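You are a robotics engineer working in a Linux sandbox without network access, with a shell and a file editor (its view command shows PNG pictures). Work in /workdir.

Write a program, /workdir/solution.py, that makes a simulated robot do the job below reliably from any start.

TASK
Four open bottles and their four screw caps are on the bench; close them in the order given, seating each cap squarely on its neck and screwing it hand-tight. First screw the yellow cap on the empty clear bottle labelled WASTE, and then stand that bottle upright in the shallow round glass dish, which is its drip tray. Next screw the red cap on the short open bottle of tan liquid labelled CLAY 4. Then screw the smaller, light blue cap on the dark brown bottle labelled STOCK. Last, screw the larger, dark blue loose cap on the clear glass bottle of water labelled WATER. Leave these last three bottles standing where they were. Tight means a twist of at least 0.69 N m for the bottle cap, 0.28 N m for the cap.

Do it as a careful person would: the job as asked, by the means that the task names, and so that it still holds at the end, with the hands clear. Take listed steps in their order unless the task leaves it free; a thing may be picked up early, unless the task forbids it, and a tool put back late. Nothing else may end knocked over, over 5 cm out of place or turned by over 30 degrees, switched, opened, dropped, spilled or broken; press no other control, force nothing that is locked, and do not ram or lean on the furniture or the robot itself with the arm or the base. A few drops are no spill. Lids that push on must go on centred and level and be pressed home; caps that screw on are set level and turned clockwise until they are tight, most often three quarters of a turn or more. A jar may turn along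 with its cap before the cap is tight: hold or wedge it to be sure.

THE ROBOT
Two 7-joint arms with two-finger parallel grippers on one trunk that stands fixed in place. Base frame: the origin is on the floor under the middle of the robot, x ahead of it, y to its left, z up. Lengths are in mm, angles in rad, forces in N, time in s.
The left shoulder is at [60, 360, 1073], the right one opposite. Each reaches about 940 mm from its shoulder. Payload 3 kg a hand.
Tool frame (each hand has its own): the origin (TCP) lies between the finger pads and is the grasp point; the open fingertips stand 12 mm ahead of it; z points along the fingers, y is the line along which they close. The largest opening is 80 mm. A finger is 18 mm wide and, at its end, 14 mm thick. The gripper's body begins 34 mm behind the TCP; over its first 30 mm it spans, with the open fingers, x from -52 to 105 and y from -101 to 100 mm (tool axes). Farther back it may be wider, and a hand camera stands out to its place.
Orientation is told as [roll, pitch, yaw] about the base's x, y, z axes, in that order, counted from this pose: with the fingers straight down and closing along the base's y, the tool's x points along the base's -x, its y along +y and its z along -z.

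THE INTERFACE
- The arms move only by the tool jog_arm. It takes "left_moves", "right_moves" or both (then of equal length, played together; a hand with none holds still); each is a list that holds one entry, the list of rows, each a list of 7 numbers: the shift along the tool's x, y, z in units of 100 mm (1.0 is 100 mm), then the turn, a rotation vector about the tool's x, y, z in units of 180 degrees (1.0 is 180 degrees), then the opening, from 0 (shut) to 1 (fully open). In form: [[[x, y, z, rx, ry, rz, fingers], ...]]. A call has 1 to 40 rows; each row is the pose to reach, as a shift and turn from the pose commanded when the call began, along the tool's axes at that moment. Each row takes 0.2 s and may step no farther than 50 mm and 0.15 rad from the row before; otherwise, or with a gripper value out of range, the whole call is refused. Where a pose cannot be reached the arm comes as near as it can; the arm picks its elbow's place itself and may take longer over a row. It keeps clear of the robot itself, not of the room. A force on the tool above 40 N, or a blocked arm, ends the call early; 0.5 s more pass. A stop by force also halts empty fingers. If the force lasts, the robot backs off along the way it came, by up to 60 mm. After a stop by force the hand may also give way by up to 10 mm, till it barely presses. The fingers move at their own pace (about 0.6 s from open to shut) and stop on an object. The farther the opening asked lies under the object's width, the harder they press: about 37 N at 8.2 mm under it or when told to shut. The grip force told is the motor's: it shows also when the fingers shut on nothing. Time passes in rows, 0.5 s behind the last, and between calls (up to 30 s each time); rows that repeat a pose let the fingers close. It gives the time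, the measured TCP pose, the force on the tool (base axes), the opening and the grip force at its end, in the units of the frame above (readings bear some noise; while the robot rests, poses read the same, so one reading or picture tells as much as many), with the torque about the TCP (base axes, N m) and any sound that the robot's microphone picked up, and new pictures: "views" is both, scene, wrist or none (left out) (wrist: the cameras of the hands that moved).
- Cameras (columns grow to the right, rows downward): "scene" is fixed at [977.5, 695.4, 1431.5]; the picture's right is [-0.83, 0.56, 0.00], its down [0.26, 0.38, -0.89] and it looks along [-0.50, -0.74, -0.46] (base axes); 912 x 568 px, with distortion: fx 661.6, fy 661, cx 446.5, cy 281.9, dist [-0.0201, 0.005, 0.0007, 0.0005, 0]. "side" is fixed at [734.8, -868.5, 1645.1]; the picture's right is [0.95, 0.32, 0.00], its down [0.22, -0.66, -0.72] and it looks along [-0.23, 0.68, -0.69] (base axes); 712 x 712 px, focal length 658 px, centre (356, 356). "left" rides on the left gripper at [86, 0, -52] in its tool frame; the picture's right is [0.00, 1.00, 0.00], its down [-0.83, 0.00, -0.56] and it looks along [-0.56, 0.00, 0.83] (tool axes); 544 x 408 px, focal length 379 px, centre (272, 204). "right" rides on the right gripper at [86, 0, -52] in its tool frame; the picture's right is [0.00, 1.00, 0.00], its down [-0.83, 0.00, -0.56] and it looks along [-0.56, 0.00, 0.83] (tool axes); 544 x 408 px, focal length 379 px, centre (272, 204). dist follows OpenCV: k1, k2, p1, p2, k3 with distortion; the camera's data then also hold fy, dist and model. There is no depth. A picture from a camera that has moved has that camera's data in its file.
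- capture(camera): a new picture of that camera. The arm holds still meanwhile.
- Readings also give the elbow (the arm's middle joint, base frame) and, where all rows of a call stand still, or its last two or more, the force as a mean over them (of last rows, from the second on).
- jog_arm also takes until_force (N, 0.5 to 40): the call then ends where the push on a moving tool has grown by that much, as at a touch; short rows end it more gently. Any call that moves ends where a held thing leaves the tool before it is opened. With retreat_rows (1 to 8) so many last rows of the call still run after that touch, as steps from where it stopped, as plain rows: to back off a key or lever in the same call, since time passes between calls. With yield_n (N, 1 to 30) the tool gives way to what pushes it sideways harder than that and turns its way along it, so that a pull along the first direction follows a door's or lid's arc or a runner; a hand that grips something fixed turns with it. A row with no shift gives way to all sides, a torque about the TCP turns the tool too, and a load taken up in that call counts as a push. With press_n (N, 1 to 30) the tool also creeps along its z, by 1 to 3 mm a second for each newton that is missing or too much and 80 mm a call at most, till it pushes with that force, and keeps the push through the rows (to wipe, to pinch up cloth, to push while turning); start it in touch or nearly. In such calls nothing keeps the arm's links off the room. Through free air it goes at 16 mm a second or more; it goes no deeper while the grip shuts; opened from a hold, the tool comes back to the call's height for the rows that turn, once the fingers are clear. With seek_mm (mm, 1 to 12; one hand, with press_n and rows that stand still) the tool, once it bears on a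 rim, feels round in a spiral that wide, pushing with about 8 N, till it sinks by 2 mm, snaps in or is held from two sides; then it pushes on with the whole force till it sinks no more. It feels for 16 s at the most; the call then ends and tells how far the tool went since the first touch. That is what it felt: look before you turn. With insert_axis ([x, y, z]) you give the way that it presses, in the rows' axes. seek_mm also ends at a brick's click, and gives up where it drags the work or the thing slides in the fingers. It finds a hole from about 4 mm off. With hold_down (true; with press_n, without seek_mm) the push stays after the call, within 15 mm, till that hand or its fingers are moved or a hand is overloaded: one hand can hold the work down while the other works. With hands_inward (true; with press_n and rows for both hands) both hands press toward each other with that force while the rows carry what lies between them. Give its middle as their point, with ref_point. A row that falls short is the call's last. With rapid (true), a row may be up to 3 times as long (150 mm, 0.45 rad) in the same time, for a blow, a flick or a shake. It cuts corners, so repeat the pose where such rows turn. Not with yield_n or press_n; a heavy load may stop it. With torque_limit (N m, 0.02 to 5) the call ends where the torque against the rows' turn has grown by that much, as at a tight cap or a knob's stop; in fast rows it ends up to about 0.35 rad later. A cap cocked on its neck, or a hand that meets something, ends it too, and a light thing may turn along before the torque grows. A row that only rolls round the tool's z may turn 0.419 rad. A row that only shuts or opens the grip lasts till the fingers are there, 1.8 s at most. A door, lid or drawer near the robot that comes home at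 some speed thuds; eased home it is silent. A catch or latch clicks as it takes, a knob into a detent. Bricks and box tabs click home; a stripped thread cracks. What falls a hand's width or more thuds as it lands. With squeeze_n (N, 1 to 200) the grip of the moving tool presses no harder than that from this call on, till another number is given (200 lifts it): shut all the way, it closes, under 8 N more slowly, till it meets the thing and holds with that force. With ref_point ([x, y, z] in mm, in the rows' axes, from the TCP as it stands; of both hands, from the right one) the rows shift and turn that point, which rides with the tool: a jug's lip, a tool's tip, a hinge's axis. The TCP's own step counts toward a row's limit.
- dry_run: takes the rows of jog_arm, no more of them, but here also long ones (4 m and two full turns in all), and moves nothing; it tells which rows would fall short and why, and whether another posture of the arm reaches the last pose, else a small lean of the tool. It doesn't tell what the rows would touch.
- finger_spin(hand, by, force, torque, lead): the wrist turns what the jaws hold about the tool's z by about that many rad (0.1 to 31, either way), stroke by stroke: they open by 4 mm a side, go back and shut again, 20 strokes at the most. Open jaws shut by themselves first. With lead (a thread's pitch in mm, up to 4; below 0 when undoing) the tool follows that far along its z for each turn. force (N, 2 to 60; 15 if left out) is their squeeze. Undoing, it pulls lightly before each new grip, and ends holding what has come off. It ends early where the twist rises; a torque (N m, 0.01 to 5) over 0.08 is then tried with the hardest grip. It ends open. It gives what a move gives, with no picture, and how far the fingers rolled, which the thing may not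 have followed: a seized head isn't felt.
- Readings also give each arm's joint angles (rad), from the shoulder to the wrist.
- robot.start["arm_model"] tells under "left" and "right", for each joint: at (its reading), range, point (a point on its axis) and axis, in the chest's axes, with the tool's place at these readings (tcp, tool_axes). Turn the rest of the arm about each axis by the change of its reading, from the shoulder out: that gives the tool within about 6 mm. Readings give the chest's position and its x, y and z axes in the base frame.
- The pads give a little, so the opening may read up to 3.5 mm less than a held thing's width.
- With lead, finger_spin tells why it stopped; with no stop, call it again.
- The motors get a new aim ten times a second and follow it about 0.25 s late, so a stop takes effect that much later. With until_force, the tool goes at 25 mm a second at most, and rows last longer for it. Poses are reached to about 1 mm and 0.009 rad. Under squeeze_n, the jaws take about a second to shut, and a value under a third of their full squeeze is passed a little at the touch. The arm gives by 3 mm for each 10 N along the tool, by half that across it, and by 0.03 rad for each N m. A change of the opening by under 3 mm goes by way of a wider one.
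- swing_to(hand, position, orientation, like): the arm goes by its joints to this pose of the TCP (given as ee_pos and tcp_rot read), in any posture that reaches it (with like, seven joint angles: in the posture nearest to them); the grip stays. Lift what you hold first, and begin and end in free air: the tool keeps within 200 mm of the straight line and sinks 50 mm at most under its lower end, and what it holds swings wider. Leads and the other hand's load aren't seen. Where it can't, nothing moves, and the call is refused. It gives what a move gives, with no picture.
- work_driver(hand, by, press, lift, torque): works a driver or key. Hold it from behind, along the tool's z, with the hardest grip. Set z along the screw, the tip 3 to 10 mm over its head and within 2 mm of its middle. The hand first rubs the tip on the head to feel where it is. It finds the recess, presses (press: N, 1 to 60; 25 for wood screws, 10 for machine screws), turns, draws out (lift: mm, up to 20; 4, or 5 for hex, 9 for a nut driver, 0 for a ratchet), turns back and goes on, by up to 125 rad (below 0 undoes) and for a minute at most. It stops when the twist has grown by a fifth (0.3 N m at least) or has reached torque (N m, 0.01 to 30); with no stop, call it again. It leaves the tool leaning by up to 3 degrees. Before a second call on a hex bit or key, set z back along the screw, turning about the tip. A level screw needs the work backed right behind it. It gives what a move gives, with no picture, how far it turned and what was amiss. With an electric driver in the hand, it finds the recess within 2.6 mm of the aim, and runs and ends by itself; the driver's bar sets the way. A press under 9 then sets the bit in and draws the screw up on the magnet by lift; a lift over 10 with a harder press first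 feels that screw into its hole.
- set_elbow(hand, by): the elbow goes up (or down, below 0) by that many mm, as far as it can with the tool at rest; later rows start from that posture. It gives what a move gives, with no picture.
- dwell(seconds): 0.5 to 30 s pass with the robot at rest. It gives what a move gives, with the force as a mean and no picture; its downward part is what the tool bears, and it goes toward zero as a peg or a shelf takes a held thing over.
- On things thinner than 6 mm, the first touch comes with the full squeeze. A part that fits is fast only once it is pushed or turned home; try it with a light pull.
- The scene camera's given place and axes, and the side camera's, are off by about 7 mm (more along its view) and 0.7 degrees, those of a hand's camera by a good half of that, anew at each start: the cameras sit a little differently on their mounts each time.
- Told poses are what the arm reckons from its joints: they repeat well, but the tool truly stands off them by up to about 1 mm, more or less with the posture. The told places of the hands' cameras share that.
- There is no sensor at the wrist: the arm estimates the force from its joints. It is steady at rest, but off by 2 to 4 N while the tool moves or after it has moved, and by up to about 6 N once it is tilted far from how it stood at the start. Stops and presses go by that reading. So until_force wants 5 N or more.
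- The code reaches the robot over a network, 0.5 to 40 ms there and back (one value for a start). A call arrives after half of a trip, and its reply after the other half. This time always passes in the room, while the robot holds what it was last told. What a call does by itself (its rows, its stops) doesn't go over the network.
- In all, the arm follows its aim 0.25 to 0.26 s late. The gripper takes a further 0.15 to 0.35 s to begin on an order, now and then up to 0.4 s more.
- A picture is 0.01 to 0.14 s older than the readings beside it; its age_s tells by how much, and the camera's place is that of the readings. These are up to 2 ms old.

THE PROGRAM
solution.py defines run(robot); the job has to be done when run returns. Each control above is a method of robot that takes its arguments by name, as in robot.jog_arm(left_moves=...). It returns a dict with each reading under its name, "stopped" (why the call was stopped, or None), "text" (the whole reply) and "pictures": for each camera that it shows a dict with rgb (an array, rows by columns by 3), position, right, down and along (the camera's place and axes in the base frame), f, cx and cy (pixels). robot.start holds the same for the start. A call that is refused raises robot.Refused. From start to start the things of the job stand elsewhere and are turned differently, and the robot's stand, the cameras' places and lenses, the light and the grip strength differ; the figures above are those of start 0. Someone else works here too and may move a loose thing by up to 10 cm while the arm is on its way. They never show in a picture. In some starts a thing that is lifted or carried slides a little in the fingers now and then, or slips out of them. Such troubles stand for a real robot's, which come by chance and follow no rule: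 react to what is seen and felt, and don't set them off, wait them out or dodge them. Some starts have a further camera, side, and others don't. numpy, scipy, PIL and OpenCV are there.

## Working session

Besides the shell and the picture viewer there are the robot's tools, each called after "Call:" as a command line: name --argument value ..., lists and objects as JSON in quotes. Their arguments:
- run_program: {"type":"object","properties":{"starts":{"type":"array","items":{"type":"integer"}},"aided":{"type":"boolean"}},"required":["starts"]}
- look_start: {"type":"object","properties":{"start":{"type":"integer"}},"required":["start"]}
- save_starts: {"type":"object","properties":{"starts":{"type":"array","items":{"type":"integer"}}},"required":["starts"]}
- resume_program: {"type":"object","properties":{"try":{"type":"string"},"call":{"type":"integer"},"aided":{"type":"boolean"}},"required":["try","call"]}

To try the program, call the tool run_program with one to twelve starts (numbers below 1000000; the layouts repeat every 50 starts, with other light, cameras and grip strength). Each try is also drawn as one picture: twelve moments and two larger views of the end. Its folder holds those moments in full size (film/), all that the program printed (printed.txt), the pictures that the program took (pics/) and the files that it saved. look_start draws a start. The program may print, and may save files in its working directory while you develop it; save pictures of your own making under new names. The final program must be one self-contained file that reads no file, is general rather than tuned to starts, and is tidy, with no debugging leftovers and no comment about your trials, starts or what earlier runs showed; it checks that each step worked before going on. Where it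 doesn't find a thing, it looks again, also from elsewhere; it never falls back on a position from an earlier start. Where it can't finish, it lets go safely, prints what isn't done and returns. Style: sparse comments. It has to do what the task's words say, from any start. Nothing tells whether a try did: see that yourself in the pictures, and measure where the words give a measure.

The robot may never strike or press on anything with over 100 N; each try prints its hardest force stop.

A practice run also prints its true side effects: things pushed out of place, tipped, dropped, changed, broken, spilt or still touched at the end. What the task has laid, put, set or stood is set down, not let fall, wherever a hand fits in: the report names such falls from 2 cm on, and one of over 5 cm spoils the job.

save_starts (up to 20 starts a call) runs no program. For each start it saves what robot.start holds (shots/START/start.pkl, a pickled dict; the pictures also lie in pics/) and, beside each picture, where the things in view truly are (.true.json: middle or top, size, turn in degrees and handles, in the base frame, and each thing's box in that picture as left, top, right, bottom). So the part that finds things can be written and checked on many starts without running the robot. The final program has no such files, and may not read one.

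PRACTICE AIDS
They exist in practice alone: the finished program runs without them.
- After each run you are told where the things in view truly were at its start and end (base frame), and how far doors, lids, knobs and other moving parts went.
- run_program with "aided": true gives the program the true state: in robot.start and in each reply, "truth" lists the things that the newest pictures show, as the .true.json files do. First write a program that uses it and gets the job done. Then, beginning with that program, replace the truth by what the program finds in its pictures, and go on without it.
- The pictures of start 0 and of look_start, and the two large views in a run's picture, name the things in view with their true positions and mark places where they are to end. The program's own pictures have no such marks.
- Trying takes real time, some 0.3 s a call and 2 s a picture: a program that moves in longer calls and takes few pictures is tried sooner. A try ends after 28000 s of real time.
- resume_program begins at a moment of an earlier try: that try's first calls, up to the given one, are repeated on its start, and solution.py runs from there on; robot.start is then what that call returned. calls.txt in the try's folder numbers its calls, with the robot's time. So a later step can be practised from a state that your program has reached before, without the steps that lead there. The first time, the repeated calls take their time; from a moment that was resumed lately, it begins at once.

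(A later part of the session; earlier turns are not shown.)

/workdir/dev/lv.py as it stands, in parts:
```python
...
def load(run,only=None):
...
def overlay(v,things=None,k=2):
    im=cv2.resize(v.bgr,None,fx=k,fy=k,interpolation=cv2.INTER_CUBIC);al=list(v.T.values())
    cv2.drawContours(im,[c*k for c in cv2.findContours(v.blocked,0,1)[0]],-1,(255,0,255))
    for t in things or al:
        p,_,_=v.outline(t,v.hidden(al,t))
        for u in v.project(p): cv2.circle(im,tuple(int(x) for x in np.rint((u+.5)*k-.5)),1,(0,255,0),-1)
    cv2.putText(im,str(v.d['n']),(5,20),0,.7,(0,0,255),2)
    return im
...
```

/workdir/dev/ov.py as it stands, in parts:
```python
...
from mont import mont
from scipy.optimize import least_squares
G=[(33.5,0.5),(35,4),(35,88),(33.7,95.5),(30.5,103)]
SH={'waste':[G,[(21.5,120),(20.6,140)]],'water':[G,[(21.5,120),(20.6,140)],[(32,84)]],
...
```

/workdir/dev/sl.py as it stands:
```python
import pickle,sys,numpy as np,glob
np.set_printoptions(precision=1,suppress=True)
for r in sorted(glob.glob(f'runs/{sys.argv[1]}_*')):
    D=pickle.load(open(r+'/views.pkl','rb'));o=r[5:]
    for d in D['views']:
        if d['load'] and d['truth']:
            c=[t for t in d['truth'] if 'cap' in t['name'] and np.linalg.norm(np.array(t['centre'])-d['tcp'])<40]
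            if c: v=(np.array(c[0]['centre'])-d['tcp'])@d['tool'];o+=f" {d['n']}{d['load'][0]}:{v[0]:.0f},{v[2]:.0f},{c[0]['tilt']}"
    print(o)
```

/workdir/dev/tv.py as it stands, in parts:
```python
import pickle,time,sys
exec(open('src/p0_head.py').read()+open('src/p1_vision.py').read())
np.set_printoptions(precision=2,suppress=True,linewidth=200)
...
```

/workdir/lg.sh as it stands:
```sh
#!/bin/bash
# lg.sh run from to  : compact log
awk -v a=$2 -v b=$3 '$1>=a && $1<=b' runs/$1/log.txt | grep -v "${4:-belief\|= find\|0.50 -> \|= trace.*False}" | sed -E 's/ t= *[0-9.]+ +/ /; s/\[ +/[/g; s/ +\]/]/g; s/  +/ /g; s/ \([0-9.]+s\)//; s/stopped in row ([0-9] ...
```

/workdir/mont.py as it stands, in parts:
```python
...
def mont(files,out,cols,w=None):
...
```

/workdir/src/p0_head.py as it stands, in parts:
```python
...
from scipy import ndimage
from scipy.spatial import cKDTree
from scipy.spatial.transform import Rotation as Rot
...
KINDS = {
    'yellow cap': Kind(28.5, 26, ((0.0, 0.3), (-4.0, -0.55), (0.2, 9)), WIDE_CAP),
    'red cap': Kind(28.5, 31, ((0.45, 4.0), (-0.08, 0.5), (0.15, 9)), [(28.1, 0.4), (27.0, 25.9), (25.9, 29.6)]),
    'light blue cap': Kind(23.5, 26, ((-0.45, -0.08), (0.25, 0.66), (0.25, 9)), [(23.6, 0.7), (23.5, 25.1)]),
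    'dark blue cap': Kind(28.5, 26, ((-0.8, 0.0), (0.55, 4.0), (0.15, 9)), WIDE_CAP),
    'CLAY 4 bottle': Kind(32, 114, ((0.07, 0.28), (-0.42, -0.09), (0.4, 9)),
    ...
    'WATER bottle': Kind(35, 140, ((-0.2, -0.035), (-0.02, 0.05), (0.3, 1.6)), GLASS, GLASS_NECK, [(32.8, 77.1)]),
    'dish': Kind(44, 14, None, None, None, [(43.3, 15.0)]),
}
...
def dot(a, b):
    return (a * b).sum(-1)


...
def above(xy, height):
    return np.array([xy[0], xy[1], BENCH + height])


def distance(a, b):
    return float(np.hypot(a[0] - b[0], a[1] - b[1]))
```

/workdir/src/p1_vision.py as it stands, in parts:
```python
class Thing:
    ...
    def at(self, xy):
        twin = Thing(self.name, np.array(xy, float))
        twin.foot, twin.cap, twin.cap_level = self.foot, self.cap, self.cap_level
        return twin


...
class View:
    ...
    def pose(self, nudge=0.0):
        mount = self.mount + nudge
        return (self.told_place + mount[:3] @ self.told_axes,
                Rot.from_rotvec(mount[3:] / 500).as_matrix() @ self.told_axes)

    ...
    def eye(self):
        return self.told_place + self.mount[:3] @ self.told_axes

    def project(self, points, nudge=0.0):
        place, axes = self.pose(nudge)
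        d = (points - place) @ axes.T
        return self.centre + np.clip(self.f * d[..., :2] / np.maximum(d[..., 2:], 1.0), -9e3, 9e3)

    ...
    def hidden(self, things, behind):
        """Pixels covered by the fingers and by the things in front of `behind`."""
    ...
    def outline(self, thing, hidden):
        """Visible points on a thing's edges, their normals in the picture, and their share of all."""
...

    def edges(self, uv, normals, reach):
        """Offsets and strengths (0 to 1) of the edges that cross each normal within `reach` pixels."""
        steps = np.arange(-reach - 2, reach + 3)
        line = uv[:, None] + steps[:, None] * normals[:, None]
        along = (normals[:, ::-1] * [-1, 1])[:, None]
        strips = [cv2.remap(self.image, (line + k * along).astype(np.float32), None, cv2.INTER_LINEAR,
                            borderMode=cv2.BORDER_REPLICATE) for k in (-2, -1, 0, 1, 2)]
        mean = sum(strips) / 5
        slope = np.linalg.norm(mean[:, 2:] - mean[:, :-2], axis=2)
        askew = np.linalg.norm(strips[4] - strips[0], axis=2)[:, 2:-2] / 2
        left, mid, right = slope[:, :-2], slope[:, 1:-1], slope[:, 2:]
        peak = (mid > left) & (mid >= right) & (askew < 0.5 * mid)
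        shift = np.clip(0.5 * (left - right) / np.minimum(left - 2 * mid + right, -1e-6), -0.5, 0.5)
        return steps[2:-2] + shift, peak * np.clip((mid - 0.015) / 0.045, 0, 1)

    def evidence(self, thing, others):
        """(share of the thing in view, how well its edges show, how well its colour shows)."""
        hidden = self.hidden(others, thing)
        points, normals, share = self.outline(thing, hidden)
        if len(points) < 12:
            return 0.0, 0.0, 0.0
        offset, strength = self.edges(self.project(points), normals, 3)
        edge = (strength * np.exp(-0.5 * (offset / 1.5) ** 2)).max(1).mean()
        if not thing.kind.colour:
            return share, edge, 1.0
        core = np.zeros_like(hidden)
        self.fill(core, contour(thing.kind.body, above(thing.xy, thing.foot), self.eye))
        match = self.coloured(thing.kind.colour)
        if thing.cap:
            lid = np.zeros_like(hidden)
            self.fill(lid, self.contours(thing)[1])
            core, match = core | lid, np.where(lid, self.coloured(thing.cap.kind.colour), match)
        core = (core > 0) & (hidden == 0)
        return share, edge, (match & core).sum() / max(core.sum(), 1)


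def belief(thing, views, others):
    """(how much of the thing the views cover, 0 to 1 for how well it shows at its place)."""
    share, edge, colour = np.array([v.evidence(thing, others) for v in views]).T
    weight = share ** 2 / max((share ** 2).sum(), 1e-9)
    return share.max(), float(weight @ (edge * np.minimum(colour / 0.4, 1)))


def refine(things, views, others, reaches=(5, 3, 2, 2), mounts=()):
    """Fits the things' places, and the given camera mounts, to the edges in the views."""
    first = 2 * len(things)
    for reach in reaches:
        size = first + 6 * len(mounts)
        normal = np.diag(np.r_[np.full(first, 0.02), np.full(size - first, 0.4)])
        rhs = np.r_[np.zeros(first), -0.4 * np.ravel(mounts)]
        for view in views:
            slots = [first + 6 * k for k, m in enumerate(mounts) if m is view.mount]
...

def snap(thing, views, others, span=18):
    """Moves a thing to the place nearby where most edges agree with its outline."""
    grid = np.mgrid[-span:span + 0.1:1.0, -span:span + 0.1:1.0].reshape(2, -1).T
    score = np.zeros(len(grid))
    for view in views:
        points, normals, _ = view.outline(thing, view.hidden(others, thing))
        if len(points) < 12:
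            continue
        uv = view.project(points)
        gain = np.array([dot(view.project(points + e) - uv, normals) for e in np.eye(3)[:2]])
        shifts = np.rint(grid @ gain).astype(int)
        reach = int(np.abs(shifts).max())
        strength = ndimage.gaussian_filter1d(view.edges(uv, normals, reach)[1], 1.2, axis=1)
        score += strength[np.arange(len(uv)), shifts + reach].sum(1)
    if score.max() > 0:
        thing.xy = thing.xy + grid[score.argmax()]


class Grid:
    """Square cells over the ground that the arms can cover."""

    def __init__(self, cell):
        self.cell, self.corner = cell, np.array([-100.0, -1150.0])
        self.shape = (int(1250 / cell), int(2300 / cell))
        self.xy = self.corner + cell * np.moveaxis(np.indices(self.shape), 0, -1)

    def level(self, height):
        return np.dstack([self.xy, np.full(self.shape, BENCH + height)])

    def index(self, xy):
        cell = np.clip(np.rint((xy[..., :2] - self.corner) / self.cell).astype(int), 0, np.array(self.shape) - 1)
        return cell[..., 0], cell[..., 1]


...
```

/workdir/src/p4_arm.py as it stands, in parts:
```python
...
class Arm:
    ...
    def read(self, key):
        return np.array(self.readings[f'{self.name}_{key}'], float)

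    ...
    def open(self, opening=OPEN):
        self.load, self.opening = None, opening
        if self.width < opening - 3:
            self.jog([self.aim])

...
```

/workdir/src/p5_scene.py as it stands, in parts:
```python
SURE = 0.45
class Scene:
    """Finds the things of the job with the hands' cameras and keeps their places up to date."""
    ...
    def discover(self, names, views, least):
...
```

```bash
cd /workdir && python3 - <<'E'
import re
s=open('src/p1_vision.py').read()
old=s[s.index('def refine('):s.index('class Grid:')]
new='''def snap(thing, views, others, span=18):
    """Moves a thing to the place nearby where most edges agree with its outline."""
    grid = np.mgrid[-span:span + 0.1:1.0, -span:span + 0.1:1.0].reshape(2, -1).T
    score = np.zeros(len(grid))
    for view in views:
        points, normals, _ = view.outline(thing, view.hidden(others, thing))
        if len(points) < 12:
            continue
        uv = view.project(points)
        gain = np.array([dot(view.project(points + e) - uv, normals) for e in np.eye(3)[:2]])
        shifts = np.rint(grid @ gain).astype(int)
        reach = int(np.abs(shifts).max())
        strength = ndimage.gaussian_filter1d(view.edges(uv, normals, reach)[1], 1.2, axis=1)
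        score += strength[np.arange(len(uv)), shifts + reach].sum(1)
    if score.max() > 0:
        thing.xy = thing.xy + grid[score.argmax()]


def refine(things, views, others, reaches=(5, 3, 2, 2), mounts=()):
''' + old[old.index('    """Fits'):old.index('def snap(')] + '''def calibrate(things, views, mounts):
    """Seeks each thing in each view by itself, then fits places and mounts till these sightings agree."""
    def misfit(x):
        for part, values in zip([thing.xy for thing in things] + mounts, np.split(x, cuts)):
            part[:] = values
        misses = [(view.project(above(thing.xy, 0.7 * thing.top)) - uv) / 2 for view, thing, uv in sightings]
        return np.concatenate(misses + [mount / 6 for mount in mounts])

    cuts = np.cumsum([2] * len(things) + [6] * len(mounts))[:-1]
    for span in (20, 7):
        sightings = []
        for view in views:
            for thing in things:
                twin = thing.at(thing.xy)
                snap(twin, [view], things, span)
                refine([twin], [view], things, (5,))
                covered, score = belief(twin, [view], things)
                if covered > 0.5 and score > 0.2:
                    sightings.append((view, thing, view.project(above(twin.xy, 0.7 * thing.top))))
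        misfit(least_squares(misfit, np.concatenate([thing.xy for thing in things] + mounts), loss='soft_l1',
                             max_nfev=25).x)
    refine(things, views, things, (6, 4, 3, 2, 2), mounts)


'''
s=s.replace(old,new)
open('src/p1_vision.py','w').write(s)
h=open('src/p0_head.py').read()
h=h.replace("from scipy.spatial import cKDTree","from scipy.optimize import least_squares\nfrom scipy.spatial import cKDTree")
open('src/p0_head.py','w').write(h)
E
cat > dev/tc.py <<'E'
# calibration test on recorded survey + study views
__name__='x'; exec(open('dev/lv.py').read())
NAMES={'WASTE bottle':'waste bottle','CLAY 4 bottle':'sample bottle','STOCK bottle':'lab bottle','WATER bottle':'water bottle','dish':'petri dish'}
def err(things,truth):
    out=[]
    for t in things:
        c=np.array([x['centre'][:2] for x in truth if (x['name']==NAMES[t.name] if t.name in NAMES else 'cap' in x['name'])])
        out.append(np.linalg.norm(c-t.xy,axis=1).min())
    return np.array(out)
sig=float(sys.argv[1]); rng=np.random.default_rng(1)
for run in sys.argv[2:]:
    D=pickle.load(open(f'runs/{run}/views.pkl','rb'))
    n0=int([l for l in open(f'runs/{run}/log.txt') if '>> study' in l][0].split()[0])
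    ns=[d['n'] for d in D['views']]; k=sum(n<=n0 for n in ns)
    V,_=load(run,ns[:k+10]); V=list(V.values())
    M={'left':np.zeros(6),'right':np.zeros(6)}; P={a:rng.normal(size=6)*[2.5,2.5,5,2.5,2.5,2.5]*sig for a in M}
    for v in V:
        v.mount=P[v.d['arm']]; v.told_place,v.told_axes=v.pose(); v.mount=M[v.d['arm']]
    truth=sum([v.d['truth'] for v in V],[])
    sc=Scene([]); sc.reachable=lambda xy: min(distance(xy,(60,s*360)) for s in (1,-1))<880
    views=V[:k]; mounts=list(M.values()); t0=time.time()
    sc.discover([name for name in KINDS if 'cap' in name], views, 0.2)
    calibrate(sc.things, views, mounts)
    sc.things=[]; sc.discover(KINDS, views, SURE)
    for view in views[::-1]: sc.discover(KINDS,[view],0.6)
    refine(sc.things, views, sc.things, (3, 2), mounts)
    e0=err(sc.things,truth); t1=time.time()
    calibrate(sc.things,V,mounts)
    print(run,len(sc.things),'survey max %.1f'%e0.max(),'->',err(sc.things,truth).round(1),mounts[0].round(1),mounts[1].round(1),'%.0f+%.0fs'%(t1-t0,time.time()-t1),flush=True)
E
export OMP_NUM_THREADS=1; (python3 dev/tc.py 0 009_start{0,2,3,4,5} > /tmp/a.txt 2>&1 &  python3 dev/tc.py 0 009_start{6,7,8,9,10} > /tmp/b.txt 2>&1; wait); cat /tmp/a.txt /tmp/b.txt
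```

```text
009_start0 9 survey max 3.8 -> [0.8 0.7 0.6 0.7 0.6 0.6 0.6 0.9 1.1] [-4.7  1.1 -1.6  4.5 -1.9 -0.5] [ 0.6  1.8  2.2 -0.8 -0.1 -3.9] 5+3s
009_start2 9 survey max 4.3 -> [1.1 1.  1.4 1.5 1.2 1.4 1.4 1.5 3.3] [ 3.8  2.3 -1.9 -0.6  0.2  0.3] [-3.   0.1  3.6 -2.9  0.7  4. ] 5+3s
009_start3 9 survey max 1.2 -> [0.9 0.9 1.2 1.3 1.1 1.1 0.9 1.  2.5] [ 2.6  1.8 -0.9 -4.3  2.4 -1.7] [-0.2 -3.4 -4.8 -0.7  0.6 -0.3] 4+3s
009_start4 9 survey max 1.8 -> [0.9 0.9 1.  1.  1.1 0.9 0.9 0.9 1. ] [-0.8  3.2  1.4 -3.   3.   1.1] [-0.6 -1.  -2.7 -0.6 -0.2  1.1] 4+3s
009_start5 9 survey max 2.8 -> [0.5 0.5 1.  1.1 0.7 0.8 0.7 1.  1.1] [-0.5 -4.  -6.  -1.3 -0.1 -3.9] [-2.  -1.5  2.8 -0.5  0.3 -1.3] 5+3s
009_start6 9 survey max 4.6 -> [0.9 0.7 0.4 0.8 0.8 0.4 0.4 0.6 1.1] [-4.6 -6.  -2.4  0.   3.2  0.4] [ 0.3  0.7 -4.8  3.3  0.1  3.8] 5+3s
009_start7 9 survey max 3.3 -> [1.1 1.1 0.7 0.5 0.8 0.9 0.8 0.6 0.3] [ 3.  -0.5 -6.9 -2.7  0.3 -0.7] [ 0.9  2.   0.6  1.9 -1.2  1.5] 5+3s
009_start8 9 survey max 2.6 -> [1.3 1.4 1.2 1.3 1.2 1.1 1.4 1.2 2.8] [-2.9  0.2  1.4  0.1  0.5 -1.4] [ 1.3  2.9  1.2 -2.  -2.3  2.5] 4+3s
009_start9 9 survey max 1.1 -> [0.7 0.7 0.7 1.  0.1 0.9 0.3 1.2 1.3] [-0.6  3.8  5.   2.9 -0.   3.4] [ 1.7 -0.9  2.7  3.4 -0.7 -0.7] 5+3s
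009_start10 9 survey max 1.7 -> [0.8 0.7 0.4 0.8 0.8 0.9 0.9 0.8 1. ] [ 0.2 -2.5 -2.3 -0.1 -2.3 -1.1] [-0.7 -0.8 -5.7 -0.2  1.2  1.5] 7+3s
```

```bash
cd /workdir && export OMP_NUM_THREADS=1; (python3 dev/tc.py 1 009_start{0,2,3,4,5} 009_start{0,2,3,4,5} > /tmp/a.txt 2>&1 &  python3 dev/tc.py 1 009_start{6,7,8,9,10} 009_start{6,7,8,9,10} > /tmp/b.txt 2>&1; wait); cat /tmp/a.txt /tmp/b.txt | cut -c1-160
cat >> dev/tc.py <<'E'
    if len(sys.argv)==3:
        ims=[]
        for v in V:
            v.T={t.name:t for t in sc.things}; d=sc.named['dish']
            if v.evidence(d,sc.things)[0]>0.3:
                im=overlay(v,k=3); c=(v.project(above(d.xy,10))*3).astype(int); r=int(3*60*v.f/np.linalg.norm(v.eye-above(d.xy,0)))
                ims.append(cv2.resize(cv2.getRectSubPix(im,(2*r,2*r),(int(c[0]),int(c[1]))),(500,500)))
        mont.mont(ims[:6],'v/m.png',3,500)
E
python3 dev/tc.py 0 009_start2
```

```text
009_start0 9 survey max 3.8 -> [0.8 0.7 0.6 0.7 0.6 0.6 0.6 0.8 1.1] [-5.6 -0.9 -3.1  7.7 -4.1 -1.6] [ 1.9  0.3  0.4 -1.5 -0.2 -5.2] 5+3s
009_start2 9 survey max 4.7 -> [1.1 1.  1.4 1.5 1.2 1.4 1.4 1.3 1.5] [ 5.6  2.6  0.6 -2.   0.1  0.9] [-1.4  0.8  3.8 -2.3 -3.   1.4] 4+3s
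009_start3 9 survey max 3.1 -> [0.9 0.9 1.1 1.2 1.1 1.1 0.9 0.9 2.6] [ 9.3  6.4 -0.1 -3.2  1.7 -2.2] [-5.3 -0.8 -3.  -5.6 -0.9 -1.9] 4+3s
009_start4 9 survey max 1.3 -> [0.9 0.9 1.  1.  1.  0.9 0.9 0.9 1. ] [ 0.5  7.3  0.5 -3.2  6.   2.8] [-0.4  1.3 -2.3 -0.8 -0.3  2.3] 4+3s
009_start5 9 survey max 3.4 -> [0.5 0.6 1.  1.1 0.7 0.9 0.7 1.  1.2] [-2.  -6.2 -7.5  0.7 -1.9 -2.6] [-4.2  1.2 -1.8 -0.4  3.4 -0.4] 4+3s
009_start0 9 survey max 3.9 -> [0.8 0.7 0.6 0.7 0.6 0.6 0.6 0.9 1.1] [-4.9  0.5  3.3  7.3 -2.4  0.7] [ 0.1 -0.2 10.5 -1.4 -3.1 -3.1] 4+3s
009_start2 9 survey max 4.9 -> [1.1 1.  1.4 1.5 1.2 1.4 1.4 1.3 1.5] [ 5.8  0.4 -3.1 -2.8  1.   3.9] [-3.2  1.3 -0.1 -3.5  4.2  6.9] 4+3s
009_start3 9 survey max 1.5 -> [0.8 0.9 1.2 1.3 1.1 1.1 0.9 1.  2.5] [ 0.5  0.1  2.3 -4.3  1.3 -2.9] [-2.3 -4.  -4.3 -0.1 -1.9  5.3] 4+3s
009_start4 9 survey max 2.3 -> [0.9 0.9 1.  1.  1.1 0.9 0.9 0.9 1. ] [-0.5  3.1  8.5 -3.8  4.6 -1. ] [-0.2 -2.6 -8.8 -1.6  1.9  4.8] 4+3s
009_start5 9 survey max 3.9 -> [0.5 0.6 1.  1.1 0.7 0.9 0.7 1.  1. ] [-4.9 -3.7 -2.5 -1.7  0.4 -6. ] [-2.2 -1.7  6.3 -1.4  2.6 -2.8] 4+3s
009_start6 9 survey max 4.3 -> [0.9 0.7 0.5 0.8 0.8 0.4 0.5 0.7 3. ] [-5.5 -8.1 -4.1  3.3  0.9 -0.7] [ 1.9 -0.9 -6.8  2.8  0.4  2.5] 5+3s
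009_start7 9 survey max 4.0 -> [1.1 1.1 0.7 0.6 0.8 0.9 0.9 0.6 2.1] [ 4.8 -0.2 -4.6 -4.1  0.1  0.1] [ 3.2  2.7  0.4  2.7 -3.9 -0.8] 4+3s
009_start8 9 survey max 2.6 -> [1.2 1.4 1.2 1.3 1.2 1.1 1.4 1.2 2.9] [ 3.8  4.9  2.3  1.2 -0.2 -1.9] [-3.9  5.5  3.1 -6.8 -3.9  0.9] 4+3s
009_start9 9 survey max 3.5 -> [0.7 0.7 0.7 1.  0.1 0.9 0.3 1.1 1.2] [0.6 7.8 4.2 2.7 3.  5.1] [ 1.9  1.3  3.2  3.3 -0.9  0.6] 4+3s
009_start10 9 survey max 1.8 -> [0.8 0.7 0.4 0.8 0.8 0.9 0.9 0.7 0.8] [-1.2 -4.7 -3.9  1.9 -4.   0.1] [ -3.4   2.  -10.3  -0.3   3.4   1.8] 7+3s
009_start6 9 survey max 5.8 -> [0.9 0.7 0.5 0.8 0.8 0.4 0.5 0.6 1.1] [-4.8 -6.6  2.5  2.8  2.7  1.6] [-0.2 -1.2  3.4  2.7 -2.9  4.5] 4+3s
009_start7 9 survey max 3.6 -> [1.1 1.1 0.7 0.6 0.8 0.9 0.8 0.6 2.1] [ 5.  -2.4 -8.2 -4.9  1.1  3. ] [ 1.4  3.1 -3.4  1.4  3.2  4.6] 4+3s
009_start8 9 survey max 2.2 -> [1.3 1.4 1.2 1.3 1.2 1.1 1.4 1.2 1.4] [-5.  -1.4  4.6  0.1 -0.6 -2.6] [-1.1  2.3  1.7 -1.5 -5.2  8. ] 4+3s
009_start9 9 survey max 1.2 -> [0.7 0.7 0.7 1.1 0.  1.  0.3 1.3 2.5] [-0.3  3.6 12.1  2.1  1.6  1.2] [ 2.3 -2.2 -3.5  1.9  1.7  3. ] 4+3s
009_start10 9 survey max 2.0 -> [0.8 0.7 0.4 0.8 0.8 0.9 0.9 0.8 1. ] [-4.2 -2.2  1.1 -0.4 -1.8 -3.2] [-0.8 -0.8 -2.1 -1.4  3.7 -0.1] 7+3s
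009_start2 9 survey max 4.3 -> [1.1 1.  1.4 1.5 1.2 1.4 1.4 1.5 3.3] [ 3.8  2.3 -1.9 -0.6  0.2  0.3] [-3.   0.1  3.6 -2.9  0.7  4. ] 4+3s
```

View /workdir/v/m.png

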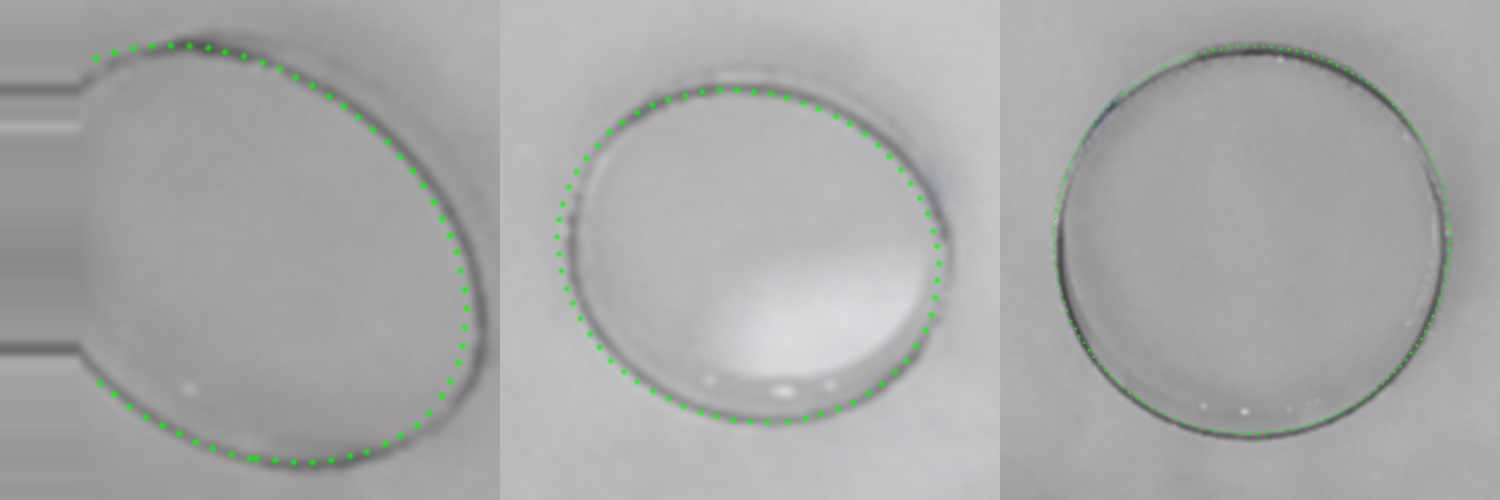

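```bash
cd /workdir && python3 - <<'E'
s=open('src/p1_vision.py').read()
s=s.replace('''    def edges(self, uv, normals, reach):
        """Offsets and strengths (0 to 1) of the edges that cross each normal within `reach` pixels."""
        steps = np.arange(-reach - 2, reach + 3)
''','''    def edges(self, thing, uv, normals, reach):
        """Offsets and strengths (0 to 1) of the edges that cross each normal; thin glass shows as dark lines."""
        steps = np.arange(-reach - 3, reach + 4)
''')
s=s.replace('''        slope = np.linalg.norm(mean[:, 2:] - mean[:, :-2], axis=2)
        askew = np.linalg.norm(strips[4] - strips[0], axis=2)[:, 2:-2] / 2
''','''        if thing.kind.body:
            slope = np.linalg.norm(mean[:, 3:-1] - mean[:, 1:-3], axis=2)
        else:
            slope = (mean[:, 4:] + mean[:, :-4] - 2 * mean[:, 2:-2]).mean(2)
        askew = np.linalg.norm(strips[4] - strips[0], axis=2)[:, 3:-3] / 2
''')
s=s.replace("return steps[2:-2] + shift, peak","return steps[3:-3] + shift, peak")
s=s.replace("self.edges(self.project(points)","self.edges(thing, self.project(points)").replace("view.edges(uv,","view.edges(thing, uv,")
open('src/p1_vision.py','w').write(s)
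t=open('dev/tc.py').read()
t=t.replace("    if len(sys.argv)==3:","""    if sig==0:
        d=sc.named['dish']; best=[]
        for r in (41.5,42,42.5,43,43.5,44):
            for z in (5,7,9,11,13,15):
                tw=d.at(d.xy); tw.kind=d.kind._replace(ring=[(r,z)]); refine([tw],V,sc.things,(4,3,2)); best.append((round(belief(tw,V,sc.things)[1],2),r,z,err([tw],truth)[0].round(1)))
        print('   ',sorted(best)[::-1][:3])
    if len(sys.argv)==3:""")
open('dev/tc.py','w').write(t)
E
export OMP_NUM_THREADS=1; (python3 dev/tc.py 0 009_start{0,2,3,4,5} > /tmp/a.txt 2>&1 &  python3 dev/tc.py 0 009_start{6,7,8,9,10} > /tmp/b.txt 2>&1; wait); cat /tmp/a.txt /tmp/b.txt | sed 's/np.float64//g'| cut -c1-90
```

```text
009_start0 9 survey max 3.6 -> [0.8 0.7 0.6 0.7 0.6 0.6 0.7 0.9 1. ] [-4.7  1.  -1.6  4.7 
    [(0.89, 43.5, 13, (0.7)), (0.87, 43.5, 11, (0.9)), (0.87, 43, 13, (0.8))]
009_start2 9 survey max 4.2 -> [1.1 1.  1.4 1.6 1.2 1.4 1.5 1.6 2.1] [ 3.8  2.2 -1.9 -0.5 
    [(0.89, 43.5, 13, (1.7)), (0.86, 43, 15, (2.2)), (0.86, 43, 13, (2.0))]
009_start3 9 survey max 1.3 -> [0.8 0.9 1.2 1.2 1.1 1.1 0.9 0.9 2.3] [ 2.6  1.8 -0.9 -4.3 
    [(0.91, 43.5, 13, (1.7)), (0.9, 43.5, 11, (1.3)), (0.89, 43, 13, (1.7))]
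009_start4 9 survey max 1.6 -> [0.9 0.9 1.1 1.1 1.1 1.2 1.1 1.2 1.9] [-0.5  3.1  1.2 -2.8 
    [(0.9, 43.5, 13, (1.4)), (0.9, 43, 13, (1.4)), (0.86, 43.5, 11, (1.2))]
009_start5 9 survey max 1.9 -> [0.5 0.5 0.9 1.  0.6 0.8 0.6 0.9 1.6] [-0.5 -4.  -6.  -1.2 
    [(0.91, 43, 13, (1.1)), (0.9, 43.5, 13, (1.1)), (0.87, 43.5, 11, (1.1))]
009_start6 9 survey max 4.6 -> [0.9 0.7 0.5 0.9 0.8 0.5 0.5 0.8 2.1] [-4.6 -6.1 -2.5  0.2 
    [(0.93, 43.5, 13, (1.4)), (0.9, 43, 13, (1.6)), (0.88, 43, 15, (2.1))]
009_start7 9 survey max 3.3 -> [1.1 1.1 0.7 0.6 0.8 0.9 0.8 0.7 1.5] [ 3.  -0.6 -7.  -2.6 
    [(0.9, 43, 15, (1.4)), (0.89, 43.5, 13, (0.8)), (0.89, 43, 13, (1.0))]
009_start8 9 survey max 1.6 -> [1.3 1.4 1.2 1.4 1.2 1.2 1.4 1.3 1.8] [-2.8  0.2  1.4  0.2 
    [(0.89, 43.5, 13, (1.5)), (0.89, 43, 13, (1.7)), (0.85, 43, 15, (1.9))]
009_start9 9 survey max 1.0 -> [0.7 0.7 0.7 1.1 0.1 1.1 0.3 1.3 1.8] [-0.6  3.8  5.   2.9 
    [(0.92, 43.5, 13, (1.3)), (0.92, 43, 13, (1.6)), (0.88, 43, 15, (1.8))]
009_start10 9 survey max 1.8 -> [0.9 0.8 0.4 0.7 0.8 0.8 0.9 0.7 1.1] [ 0.5 -2.7 -2.5  0.3
    [(0.9, 43.5, 13, (0.7)), (0.89, 43, 13, (0.7)), (0.87, 43.5, 11, (1.0))]
```

```bash
cd /workdir && sed -i 's/\[(43.3, 15.0)\]/[(43.4, 12.5)]/' src/p0_head.py && export OMP_NUM_THREADS=1; python3 dev/sl.py 009; python3 dev/sl.py 008; cat mont.py
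```

```text
009_start0 46y:0,9,0 48y:0,9,0 50y:-0,9,0 60r:0,11,0 62r:0,16,1 64r:0,19,2 80l:1,10,0 82l:1,9,0 84l:1,9,0 97d:-1,9,0 100d:-1,11,0 102d:-0,11,0
009_start10 58y:1,9,0 60y:0,9,0 62y:1,9,0 72r:2,11,0 74r:1,11,0 76r:2,12,0 87l:0,8,0 89l:0,8,0 91l:-0,8,0 101d:-2,8,0 103d:-3,9,0 105d:-2,9,0
009_start2 47y:0,9,0 49y:2,9,0 51y:0,9,0 61r:1,11,0 63r:2,12,0 65r:1,12,0 80l:2,9,0 82l:3,9,0 84l:2,9,0 98d:4,8,0 100d:3,8,1 102d:5,7,0
009_start3 44y:-1,9,0 46y:-1,9,0 48y:-1,8,0 58r:0,11,0 60r:0,12,0 62r:1,12,0 75l:-0,9,0 77l:0,9,0 79l:0,9,0 91d:-1,9,0 93d:0,9,0 95d:-0,9,0
009_start4 44y:-1,9,0 46y:-1,9,0 48y:-1,9,0 59r:0,10,0 61r:0,11,1 63r:0,11,0 76l:-0,10,0 78l:0,10,0 80l:-0,9,0 93d:-0,8,0 95d:-1,9,0 97d:-0,9,0
009_start5 44y:0,9,0 46y:-0,9,0 48y:-0,9,0 58r:-0,11,0 60r:-0,12,0 62r:0,11,0 74l:-1,9,0 76l:-1,10,0 78l:-1,10,0 91d:-0,10,0 93d:0,10,0 95d:-0,9,0
009_start6 44y:5,9,0 46y:5,9,0 48y:6,9,0 60r:10,8,0 62r:10,9,0 64r:11,8,1 77l:-2,9,0 79l:-1,9,0 81l:-2,9,0 91d:-0,9,0 93d:-1,9,0 95d:-0,9,0
009_start7 44y:-0,9,0 46y:-1,8,0 48y:0,9,0 60r:-0,11,0 62r:-0,11,0 64r:0,13,0 76l:0,8,0 78l:1,8,0 80l:1,9,0 91d:-0,8,0 93d:1,9,0 95d:1,8,0
009_start8 44y:-1,8,0 46y:-1,8,0 48y:-1,8,0 58r:1,11,0 60r:0,11,0 62r:-0,11,0 74l:-0,9,0 76l:-1,13,1 78l:-1,13,1 94d:2,9,0 96d:0,9,0 98d:1,9,0
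009_start9 44y:-1,9,0 46y:-1,9,0 48y:-1,9,0 58r:-1,11,0 60r:-1,11,0 62r:-1,11,0 74l:0,8,0 76l:-1,8,0 78l:-0,8,0 88d:0,9,0 90d:-1,8,0 92d:-0,8,0
008_start0 69y:2,-6,139 77y:2,-2,132 123y:10,7,180 133y:11,7,163 134y:11,7,163 155y:3,9,180 180y:4,9,180
008_start1 49y:1,8,0 57y:1,9,7 72y:3,9,1 170W:-1,9,0 187r:-0,12,0 305l:-0,9,0 406d:-1,9,1
import sys,cv2,numpy as np
def mont(files,out,cols,w=None):
    ims=[cv2.imread(f) if isinstance(f,str) else f for f in files]
    if w: ims=[cv2.resize(i,(w,int(i.shape[0]*w/i.shape[1])),interpolation=cv2.INTER_AREA if w<i.shape[1] else cv2.INTER_CUBIC) for i in ims]
    H=max(i.shape[0] for i in ims);W=max(i.shape[1] for i in ims)
    rows=(len(ims)+cols-1)//cols
    M=np.zeros((rows*H,cols*W,3),np.uint8)
    for k,i in enumerate(ims):
        M[k//cols*H:k//cols*H+i.shape[0],k%cols*W:k%cols*W+i.shape[1]]=i
    cv2.imwrite(out,M)
if __name__=='__main__':
    mont(sys.argv[4:],sys.argv[1],int(sys.argv[2]),int(sys.argv[3]) or None)
```

```bash
cd /workdir && export OMP_NUM_THREADS=1; python3 mont.py v/m.png 3 544 runs/009_start0/view0{60,62,64}.png runs/009_start8/view0{74,76}.png runs/009_start6/view062.png; grep -h "left the tool" runs/*/log.txt | cut -c1-250; grep -l "left the tool" runs/*/log.txt
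```

```text
 48 t= 118.1      jog l 19  p=[ 683.6  277.3 1135.8] r=[-0.1 -0.2 18.4] F=[ 1.2 -2.5  1.5] M=[0.27 0.18 0.  ] w=0.0 g=25.8 ['heard: thud', 'stopped in row 11 (left hand): the held thing left the tool; the commanded pose is now the measured one'] (4.2
runs/008_start0/log.txt
```

View /workdir/v/m.png

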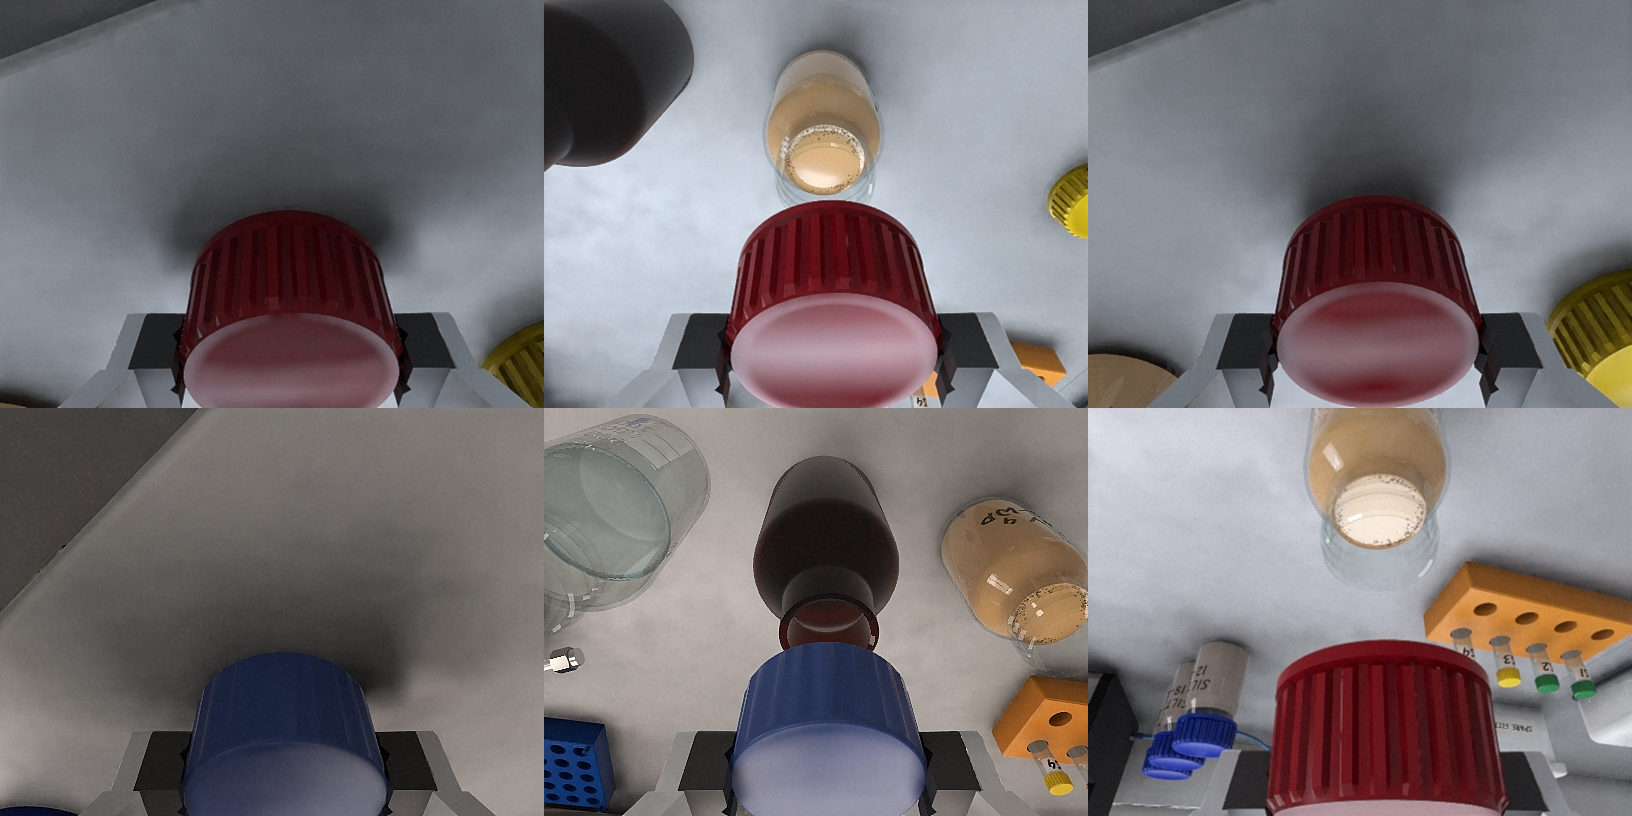

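```bash
cd /workdir && grep -c "TROUBLE" runs/009*/log.txt; grep -h "out of reach\|at its end" runs/009*/log.txt | sed -E 's/F=.*g=[0-9.]+//' | cut -c1-260 | head -20; grep -l "at its end" runs/009*/log.txt; head -c 1500 runs/009_start6/calls.txt
```

```text
runs/009_start0/log.txt:1
runs/009_start10/log.txt:1
runs/009_start2/log.txt:1
runs/009_start3/log.txt:1
runs/009_start4/log.txt:1
runs/009_start5/log.txt:1
runs/009_start6/log.txt:7
runs/009_start7/log.txt:1
runs/009_start8/log.txt:1
runs/009_start9/log.txt:0
106 t= 234.1      jog l 21  p=[681.  231.  949.2] r=[ -0.3   0.2 146.7]  ['left hand out of reach, approached as far as the arm can: row 21 (row 21: joint 7 at its end (1 is at the shou'] (6.1s)
107 t= 234.8      jog l 2  p=[680.9 231.3 949. ] r=[ -0.3   0.2 146.7]  ['left hand out of reach, approached as far as the arm can: row 1 (row 1: joint 7 at its end (1 is at the should'] (1.1s)
108 t= 235.8      jog l 19  p=[ 681.3  231.4 1023.9] r=[  0.3   0.2 146.8]  ['left hand out of reach, approached as far as the arm can: row 2 (row 2: joint 7 at its end (1 is at the should'] (1.6s)
109 t= 236.5      jog l 17  p=[ 681.   230.4 1047. ] r=[  0.   -0.3 146.8]  ['left hand out of reach, approached as far as the arm can: row 1 (row 1: joint 7 at its end (1 is at the should'] (1.1s)
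110 t= 237.3      jog l 17  p=[ 680.6  231.5 1068.2] r=[  0.   -0.2 146.3]  ['left hand out of reach, approached as far as the arm can: row 1 (row 1: joint 7 at its end (1 is at the should'] (1.0s)
111 t= 238.0      jog l 16  p=[ 680.1  231.1 1083.6] r=[  0.   -0.1 146.3]  ['left hand out of reach, approached as far as the arm can: row 1 (row 1: joint 7 at its end (1 is at the should'] (1.2s)
112 t= 238.8      jog l 16  p=[ 679.3  230.3 1093.3] r=[ -0.1  -0.1 146.3]  ['left hand out of reach, approached as far as the arm can: row 1 (row 1: joint 7 at its end (1 is at the should'] (1.2s)
113 t= 239.5      jog l 16  p=[ 678.8  230.6 1106.3] r=[ -0.1  -0.1 145.7]  ['left hand out of reach, approached as far as the arm can: row 1 (row 1: joint 7 at its end (1 is at the should'] (1.0s)
runs/009_start6/log.txt
1 2.6 s jog_arm
2 5.3 s jog_arm
3 7.0 s jog_arm
4 8.4 s jog_arm
5 9.4 s jog_arm
6 10.8 s jog_arm
7 11.7 s jog_arm
8 14.7 s jog_arm
9 17.7 s jog_arm
10 18.6 s jog_arm
11 20.1 s jog_arm
12 21.0 s jog_arm
13 22.4 s jog_arm
14 23.3 s jog_arm
15 31.3 s jog_arm
16 32.3 s jog_arm
17 35.9 s jog_arm
18 36.8 s jog_arm
19 38.6 s jog_arm
20 39.5 s jog_arm
21 41.7 s jog_arm
22 43.4 s jog_arm
23 45.2 s jog_arm
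24 46.1 s jog_arm
25 50.7 s jog_arm
26 53.5 s jog_arm
27 57.4 s jog_arm
28 58.3 s jog_arm
29 61.6 s jog_arm
30 62.5 s jog_arm
31 64.1 s jog_arm
32 65.1 s jog_arm
33 66.7 s jog_arm
34 67.6 s jog_arm
35 69.4 s jog_arm
36 70.3 s jog_arm
37 77.3 s jog_arm
38 79.3 s jog_arm
39 80.2 s jog_arm
40 82.1 s jog_arm
41 83.1 s jog_arm
42 90.2 s jog_arm
43 91.9 s jog_arm
44 92.8 s jog_arm
45 97.7 s jog_arm
46 98.6 s jog_arm
47 103.0 s jog_arm
48 104.0 s jog_arm
49 107.3 s jog_arm
50 108.4 s jog_arm
51 110.4 s jog_arm
52 112.3 s jog_arm
53 113.1 s jog_arm
54 114.0 s jog_arm
55 116.0 s jog_arm
56 116.9 s jog_arm
57 123.8 s jog_arm
58 124.6 s jog_arm
59 126.2 s jog_arm
60 127.2 s jog_arm
61 130.8 s jog_arm
62 131.7 s jog_arm
63 135.3 s jog_arm
64 136.2 s jog_arm
65 139.5 s jog_arm
66 140.7 s jog_arm
67 142.6 s jog_arm
68 145.6 s jog_arm
69 149.1 s jog_arm
70 150.6 s jog_arm
71 151.5 s jog_arm
72 153.4 s jog_arm
73 154.2 s jog_arm
74 155.1 s jog_arm
75 162.2 s jog_arm
76 164.1 s jog_arm
77 165.0 s jog_arm
78 168.0 s jog_arm
79 168.9 s jog_arm
80 171.7 s jog_arm
81 172.7 s jog_arm
82 176.1 s jog_arm
83
```

```bash
cd /workdir; grep -n "43.4\|least_squares" src/p0_head.py; grep -n "def calibrate\|def edges" src/p1_vision.py; grep -rh "approached as far" runs/00[3-8]*/printed.txt runs/00[3-8]*/log.txt 2>/dev/null | sed -E 's/.*(left|right) hand out of/\1 hand out of/' | cut -c1-500 | sort | uniq -c | sort -rn | head -8; W=170 ./lg.sh 008_start1 36 135 | cut -c1-170 | awk 'NR<62'
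```

```text
9:from scipy.optimize import least_squares
35:    'dish': Kind(44, 14, None, None, None, [(43.4, 12.5)]),
148:    def edges(self, thing, uv, normals, reach):
247:def calibrate(things, views, mounts):
 36 l 2 view p=[688.6 -30.5 1140.1] r=[0.2 -0.1 133.2] F=[-0.7 0. 0.1] M=[-0.07 0. -0.07] w=80.1 g=0.0
 36 >> put_on yellow cap@[700.83 309.88]^0.0 WASTE bottle@[613.44 87.66]^0.0
 36 >> review [613.44 87.66] [700.83 309.88]
 36 >> overlook [669.5 -71.58] 0
 37 l 22 p=[601.4 417.9 1234.] r=[0. 0.1 -66.3] F=[0.9 -2.5 -0.8] M=[-0.06 0.12 0.] w=80.1 g=0.0
 38 l 13 p=[437.6 564.1 1290.3] r=[-0.1 0.1 28.7] F=[-0.1 -0.8 0.] M=[-0.1 -0.02 0.14] w=80.1 g=0.0
 39 r 20 p=[547.8 -129. 1289.7] r=[-0.1 6.8 25.3] F=[0.7 1.5 1.9] M=[-0.11 0. -0.04] w=80.1 g=0.1
 40 r 2 view p=[547.5 -129.9 1289.9] r=[0. 6.7 25.3] F=[-0.5 1.7 1.4] M=[-0.1 -0.08 0.01] w=80.1 g=0.1
 40 >> overlook [700.83 309.88] 0
 41 r 18 p=[413.3 -604. 1289.6] r=[0.1 -0.1 -34.6] F=[1.3 1.2 0.4] M=[0. 0.19 -0.03] w=80.1 g=0.1
 42 l 11 p=[565.6 320.4 1289.9] r=[0.2 6.9 -4.5] F=[-0.2 1.1 0.] M=[-0.34 -0.04 0.11] w=80.1 g=0.0
 43 l 2 view p=[565.8 320.7 1289.7] r=[0.1 6.9 -4.4] F=[-0.5 0.9 -0.3] M=[-0.29 0.05 0.09] w=80.1 g=0.0
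 43 = capping yellow cap@[700.21 310.17]^0.0 -> (-0.08, Stroke(left tilt 0 74..-226)) 
 43 >> grasp left yellow cap@[700.21 310.17]^0.0 -0.08 0.00
 43 >> hover left yellow cap@[700.21 310.17]^0.0 -0.08 0.00
 44 l 9 p=[699.1 310.5 1085.2] r=[-0.1 0. -4.3] F=[0.3 -2. 0.7] M=[0.15 0.07 0.16] w=80.1 g=0.1
 45 l 2 view p=[699.3 310.4 1085.] r=[-0.1 0.1 -4.3] F=[0.2 -1.7 -0.4] M=[0.03 0.01 0.02] w=80.1 g=0.1
 45 = confirm yellow cap@[700.21 310.17]^0.0 view45 -> True yellow cap@[700.73 310.9]^0.0
 46 l 6 uf9 p=[700.1 311.2 921.6] r=[-0.1 0.1 -4.3] F=[0.3 -0.1 0.9] M=[-0.03 0.01 0.29] w=72.1 g=0.0
 47 l 1 {'squeeze_n': 200.0} p=[700.1 311.2 921.5] r=[-0.1 0.1 -4.3] F=[0.3 -0.4 1.] M=[-0.03 0.02 0.26] w=56.0 g=28.5
 47 >> seat Stroke(left tilt 0 74..-226) yellow cap@[700.75 311.15]^0.0 WASTE bottle@[612.98 87.73]^0.0
 47 >> hover left WASTE bottle@[612.98 87.73]^0.0 1.29 0.00
 48 l 20 p=[612.9 87.7 1094.8] r=[0. -0.1 73.6] F=[-0.1 -1.2 0.8] M=[-0.03 0.04 0.17] w=56.0 g=29.2
 49 l 2 view p=[612.9 87.8 1095.] r=[0.1 -0.1 73.6] F=[0. -1.1 0.5] M=[-0.07 0.02 0.15] w=56.0 g=29.1
 49 TRUE bottle cap (612.0, 87.0, 1087.0) -12.0 0 [1073.0, 1100.0]
 49 = confirm WASTE bottle@[612.98 87.73]^0.0 view49 -> True WASTE bottle@[613.21 88.43]^0.0
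 49 = confirm yellow cap@[613.03 88.53]^173.5 view49 0.08 4 -> True yellow cap@[614.98 91.33]^173.5
 49 !! TROUBLE seat Trouble('the yellow cap has slid in the fingers')
 49 >> recover 
 50 l 21 p=[444.6 550.5 1289.9] r=[-0.1 -0.1 26.7] F=[1.1 -0.9 0.2] M=[-0.05 0.33 -0.03] w=56.0 g=28.9
 50 >> let_go right
 51 r 1 p=[414.2 -604. 1290.] r=[0. -0.1 -34.5] F=[-1. 1.9 0.5] M=[-0.2 -0.08 0.02] w=72.1 g=0.0
 52 r 2 p=[414.2 -604. 1290.] r=[0. -0.1 -34.5] F=[-0.5 1.9 0.6] M=[-0.22 -0.02 0.03] w=72.1 g=0.0
 52 >> put_on yellow cap@[445.25 550.85]^368.4 WASTE bottle@[613.21 88.43]^0.0
 52 >> review [613.21 88.43] [445.25 550.85]
 52 >> overlook [669.23 -71.19] 0
 53 r 20 p=[546.9 -129.7 1290.1] r=[-0.2 7. 25.3] F=[1.5 -0.7 0.2] M=[0.06 0.21 -0.06] w=72.1 g=0.1
 54 r 2 view p=[547. -129.6 1290.] r=[-0.1 7. 25.3] F=[0.9 0. 0.7] M=[-0.06 0.15 -0.02] w=72.1 g=0.0
 54 TRUE bottle cap (445.0, 550.0, 1281.0) -59.0 0 [1268.0, 1294.0]
 54 >> overlook [799. 155.67] 0
 55 r 17 p=[423.5 -590.1 1289.2] r=[0.1 0.2 -32.1] F=[1. 1.4 0.3] M=[-0.09 0.13 0.13] w=72.1 g=0.2
 56 l 19 p=[664.9 192.7 1289.3] r=[-0.2 6.8 -15.2] F=[-0.1 0.3 0.5] M=[-0.04 0.08 0.1] w=56.0 g=28.3
 57 l 2 view p=[665.1 193.1 1289.5] r=[-0.2 6.8 -15.2] F=[-0.3 0. 0.6] M=[-0.06 0.02 0.03] w=56.0 g=28.7
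 57 TRUE bottle cap (663.0, 192.0, 1281.0) -101.0 7 [1265.0, 1297.0]
 57 >> lay_aside left
 58 l 22 p=[709.5 200.2 1085.] r=[-0.1 6.8 -163.6] F=[0.7 -0.3 1.2] M=[-0.04 0.16 0.05] w=56.0 g=29.2
 59 l 6 uf9 p=[709.5 200.1 951.2] r=[-0.1 6.8 -163.6] F=[0.3 0.2 0.] M=[-0.25 0.05 0.06] w=56.0 g=29.1
 59 >> set_down left
 60 l 1 uf8 p=[709.5 200. 939.] r=[-0.1 6.8 -163.6] F=[-0.3 0. 1.5] M=[-0.15 0.16 0.01] w=56.0 g=28.8
 61 l 12 uf6.0 p=[709.6 199.5 924.6] r=[-0.1 6.8 -163.6] F=[-0.7 0.1 1.3] M=[-0.01 0.01 0.06] w=56.0 g=29.1 ['TOUCH 11]
 62 l 5 uf6.0 p=[709.6 199.5 924.5] r=[-0.1 6.8 -163.6] F=[-0.2 0.1 0.4] M=[-0.02 0.01 -0.04] w=56.0 g=28.7 ['TOUCH 4]
 63 l 5 uf6.0 p=[709.2 199.6 924.5] r=[-0.1 6.7 -163.6] F=[-0.7 -0.1 0.3] M=[-0.07 -0.08 0.05] w=56.0 g=28.7 ['TOUCH 3]
 63 >> let_go left
 64 l 1 p=[709.1 199.6 924.4] r=[-0.1 6.8 -163.6] F=[-0.7 -0.3 0.1] M=[-0.14 -0.06 0.05] w=72.1 g=0.0
 65 l 11 p=[709.1 200.3 1085.1] r=[-0.1 6.7 -163.6] F=[-0.4 -0.1 -1.3] M=[-0.08 -0.04 0.03] w=72.1 g=0.0
 65 = capping yellow cap@[710.94 200.11]^0.0 -> (0.11, Stroke(left tilt 0 74..-226)) 
 65 >> grasp left yellow cap@[710.94 200.11]^0.0 0.11 0.00
 65 >> hover left yellow cap@[710.94 200.11]^0.0 0.11 0.00
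 66 l 24 p=[710.1 201. 1134.7] r=[0. 0.2 -1.4] F=[-0.6 0. 0.6] M=[-0.16 -0.04 0.07] w=72.1 g=0.0
 67 l 3 p=[710.2 200.4 1084.6] r=[-0.1 -0.2 6.] F=[-0.7 0.8 0.9] M=[-0.14 -0.02 0.07] w=72.1 g=0.0
 68 l 2 view p=[710.4 200.4 1084.8] r=[-0.1 -0.2 5.9] F=[-0.6 0.8 0.8] M=[-0.33 0.09 0.03] w=72.1 g=0.0
```

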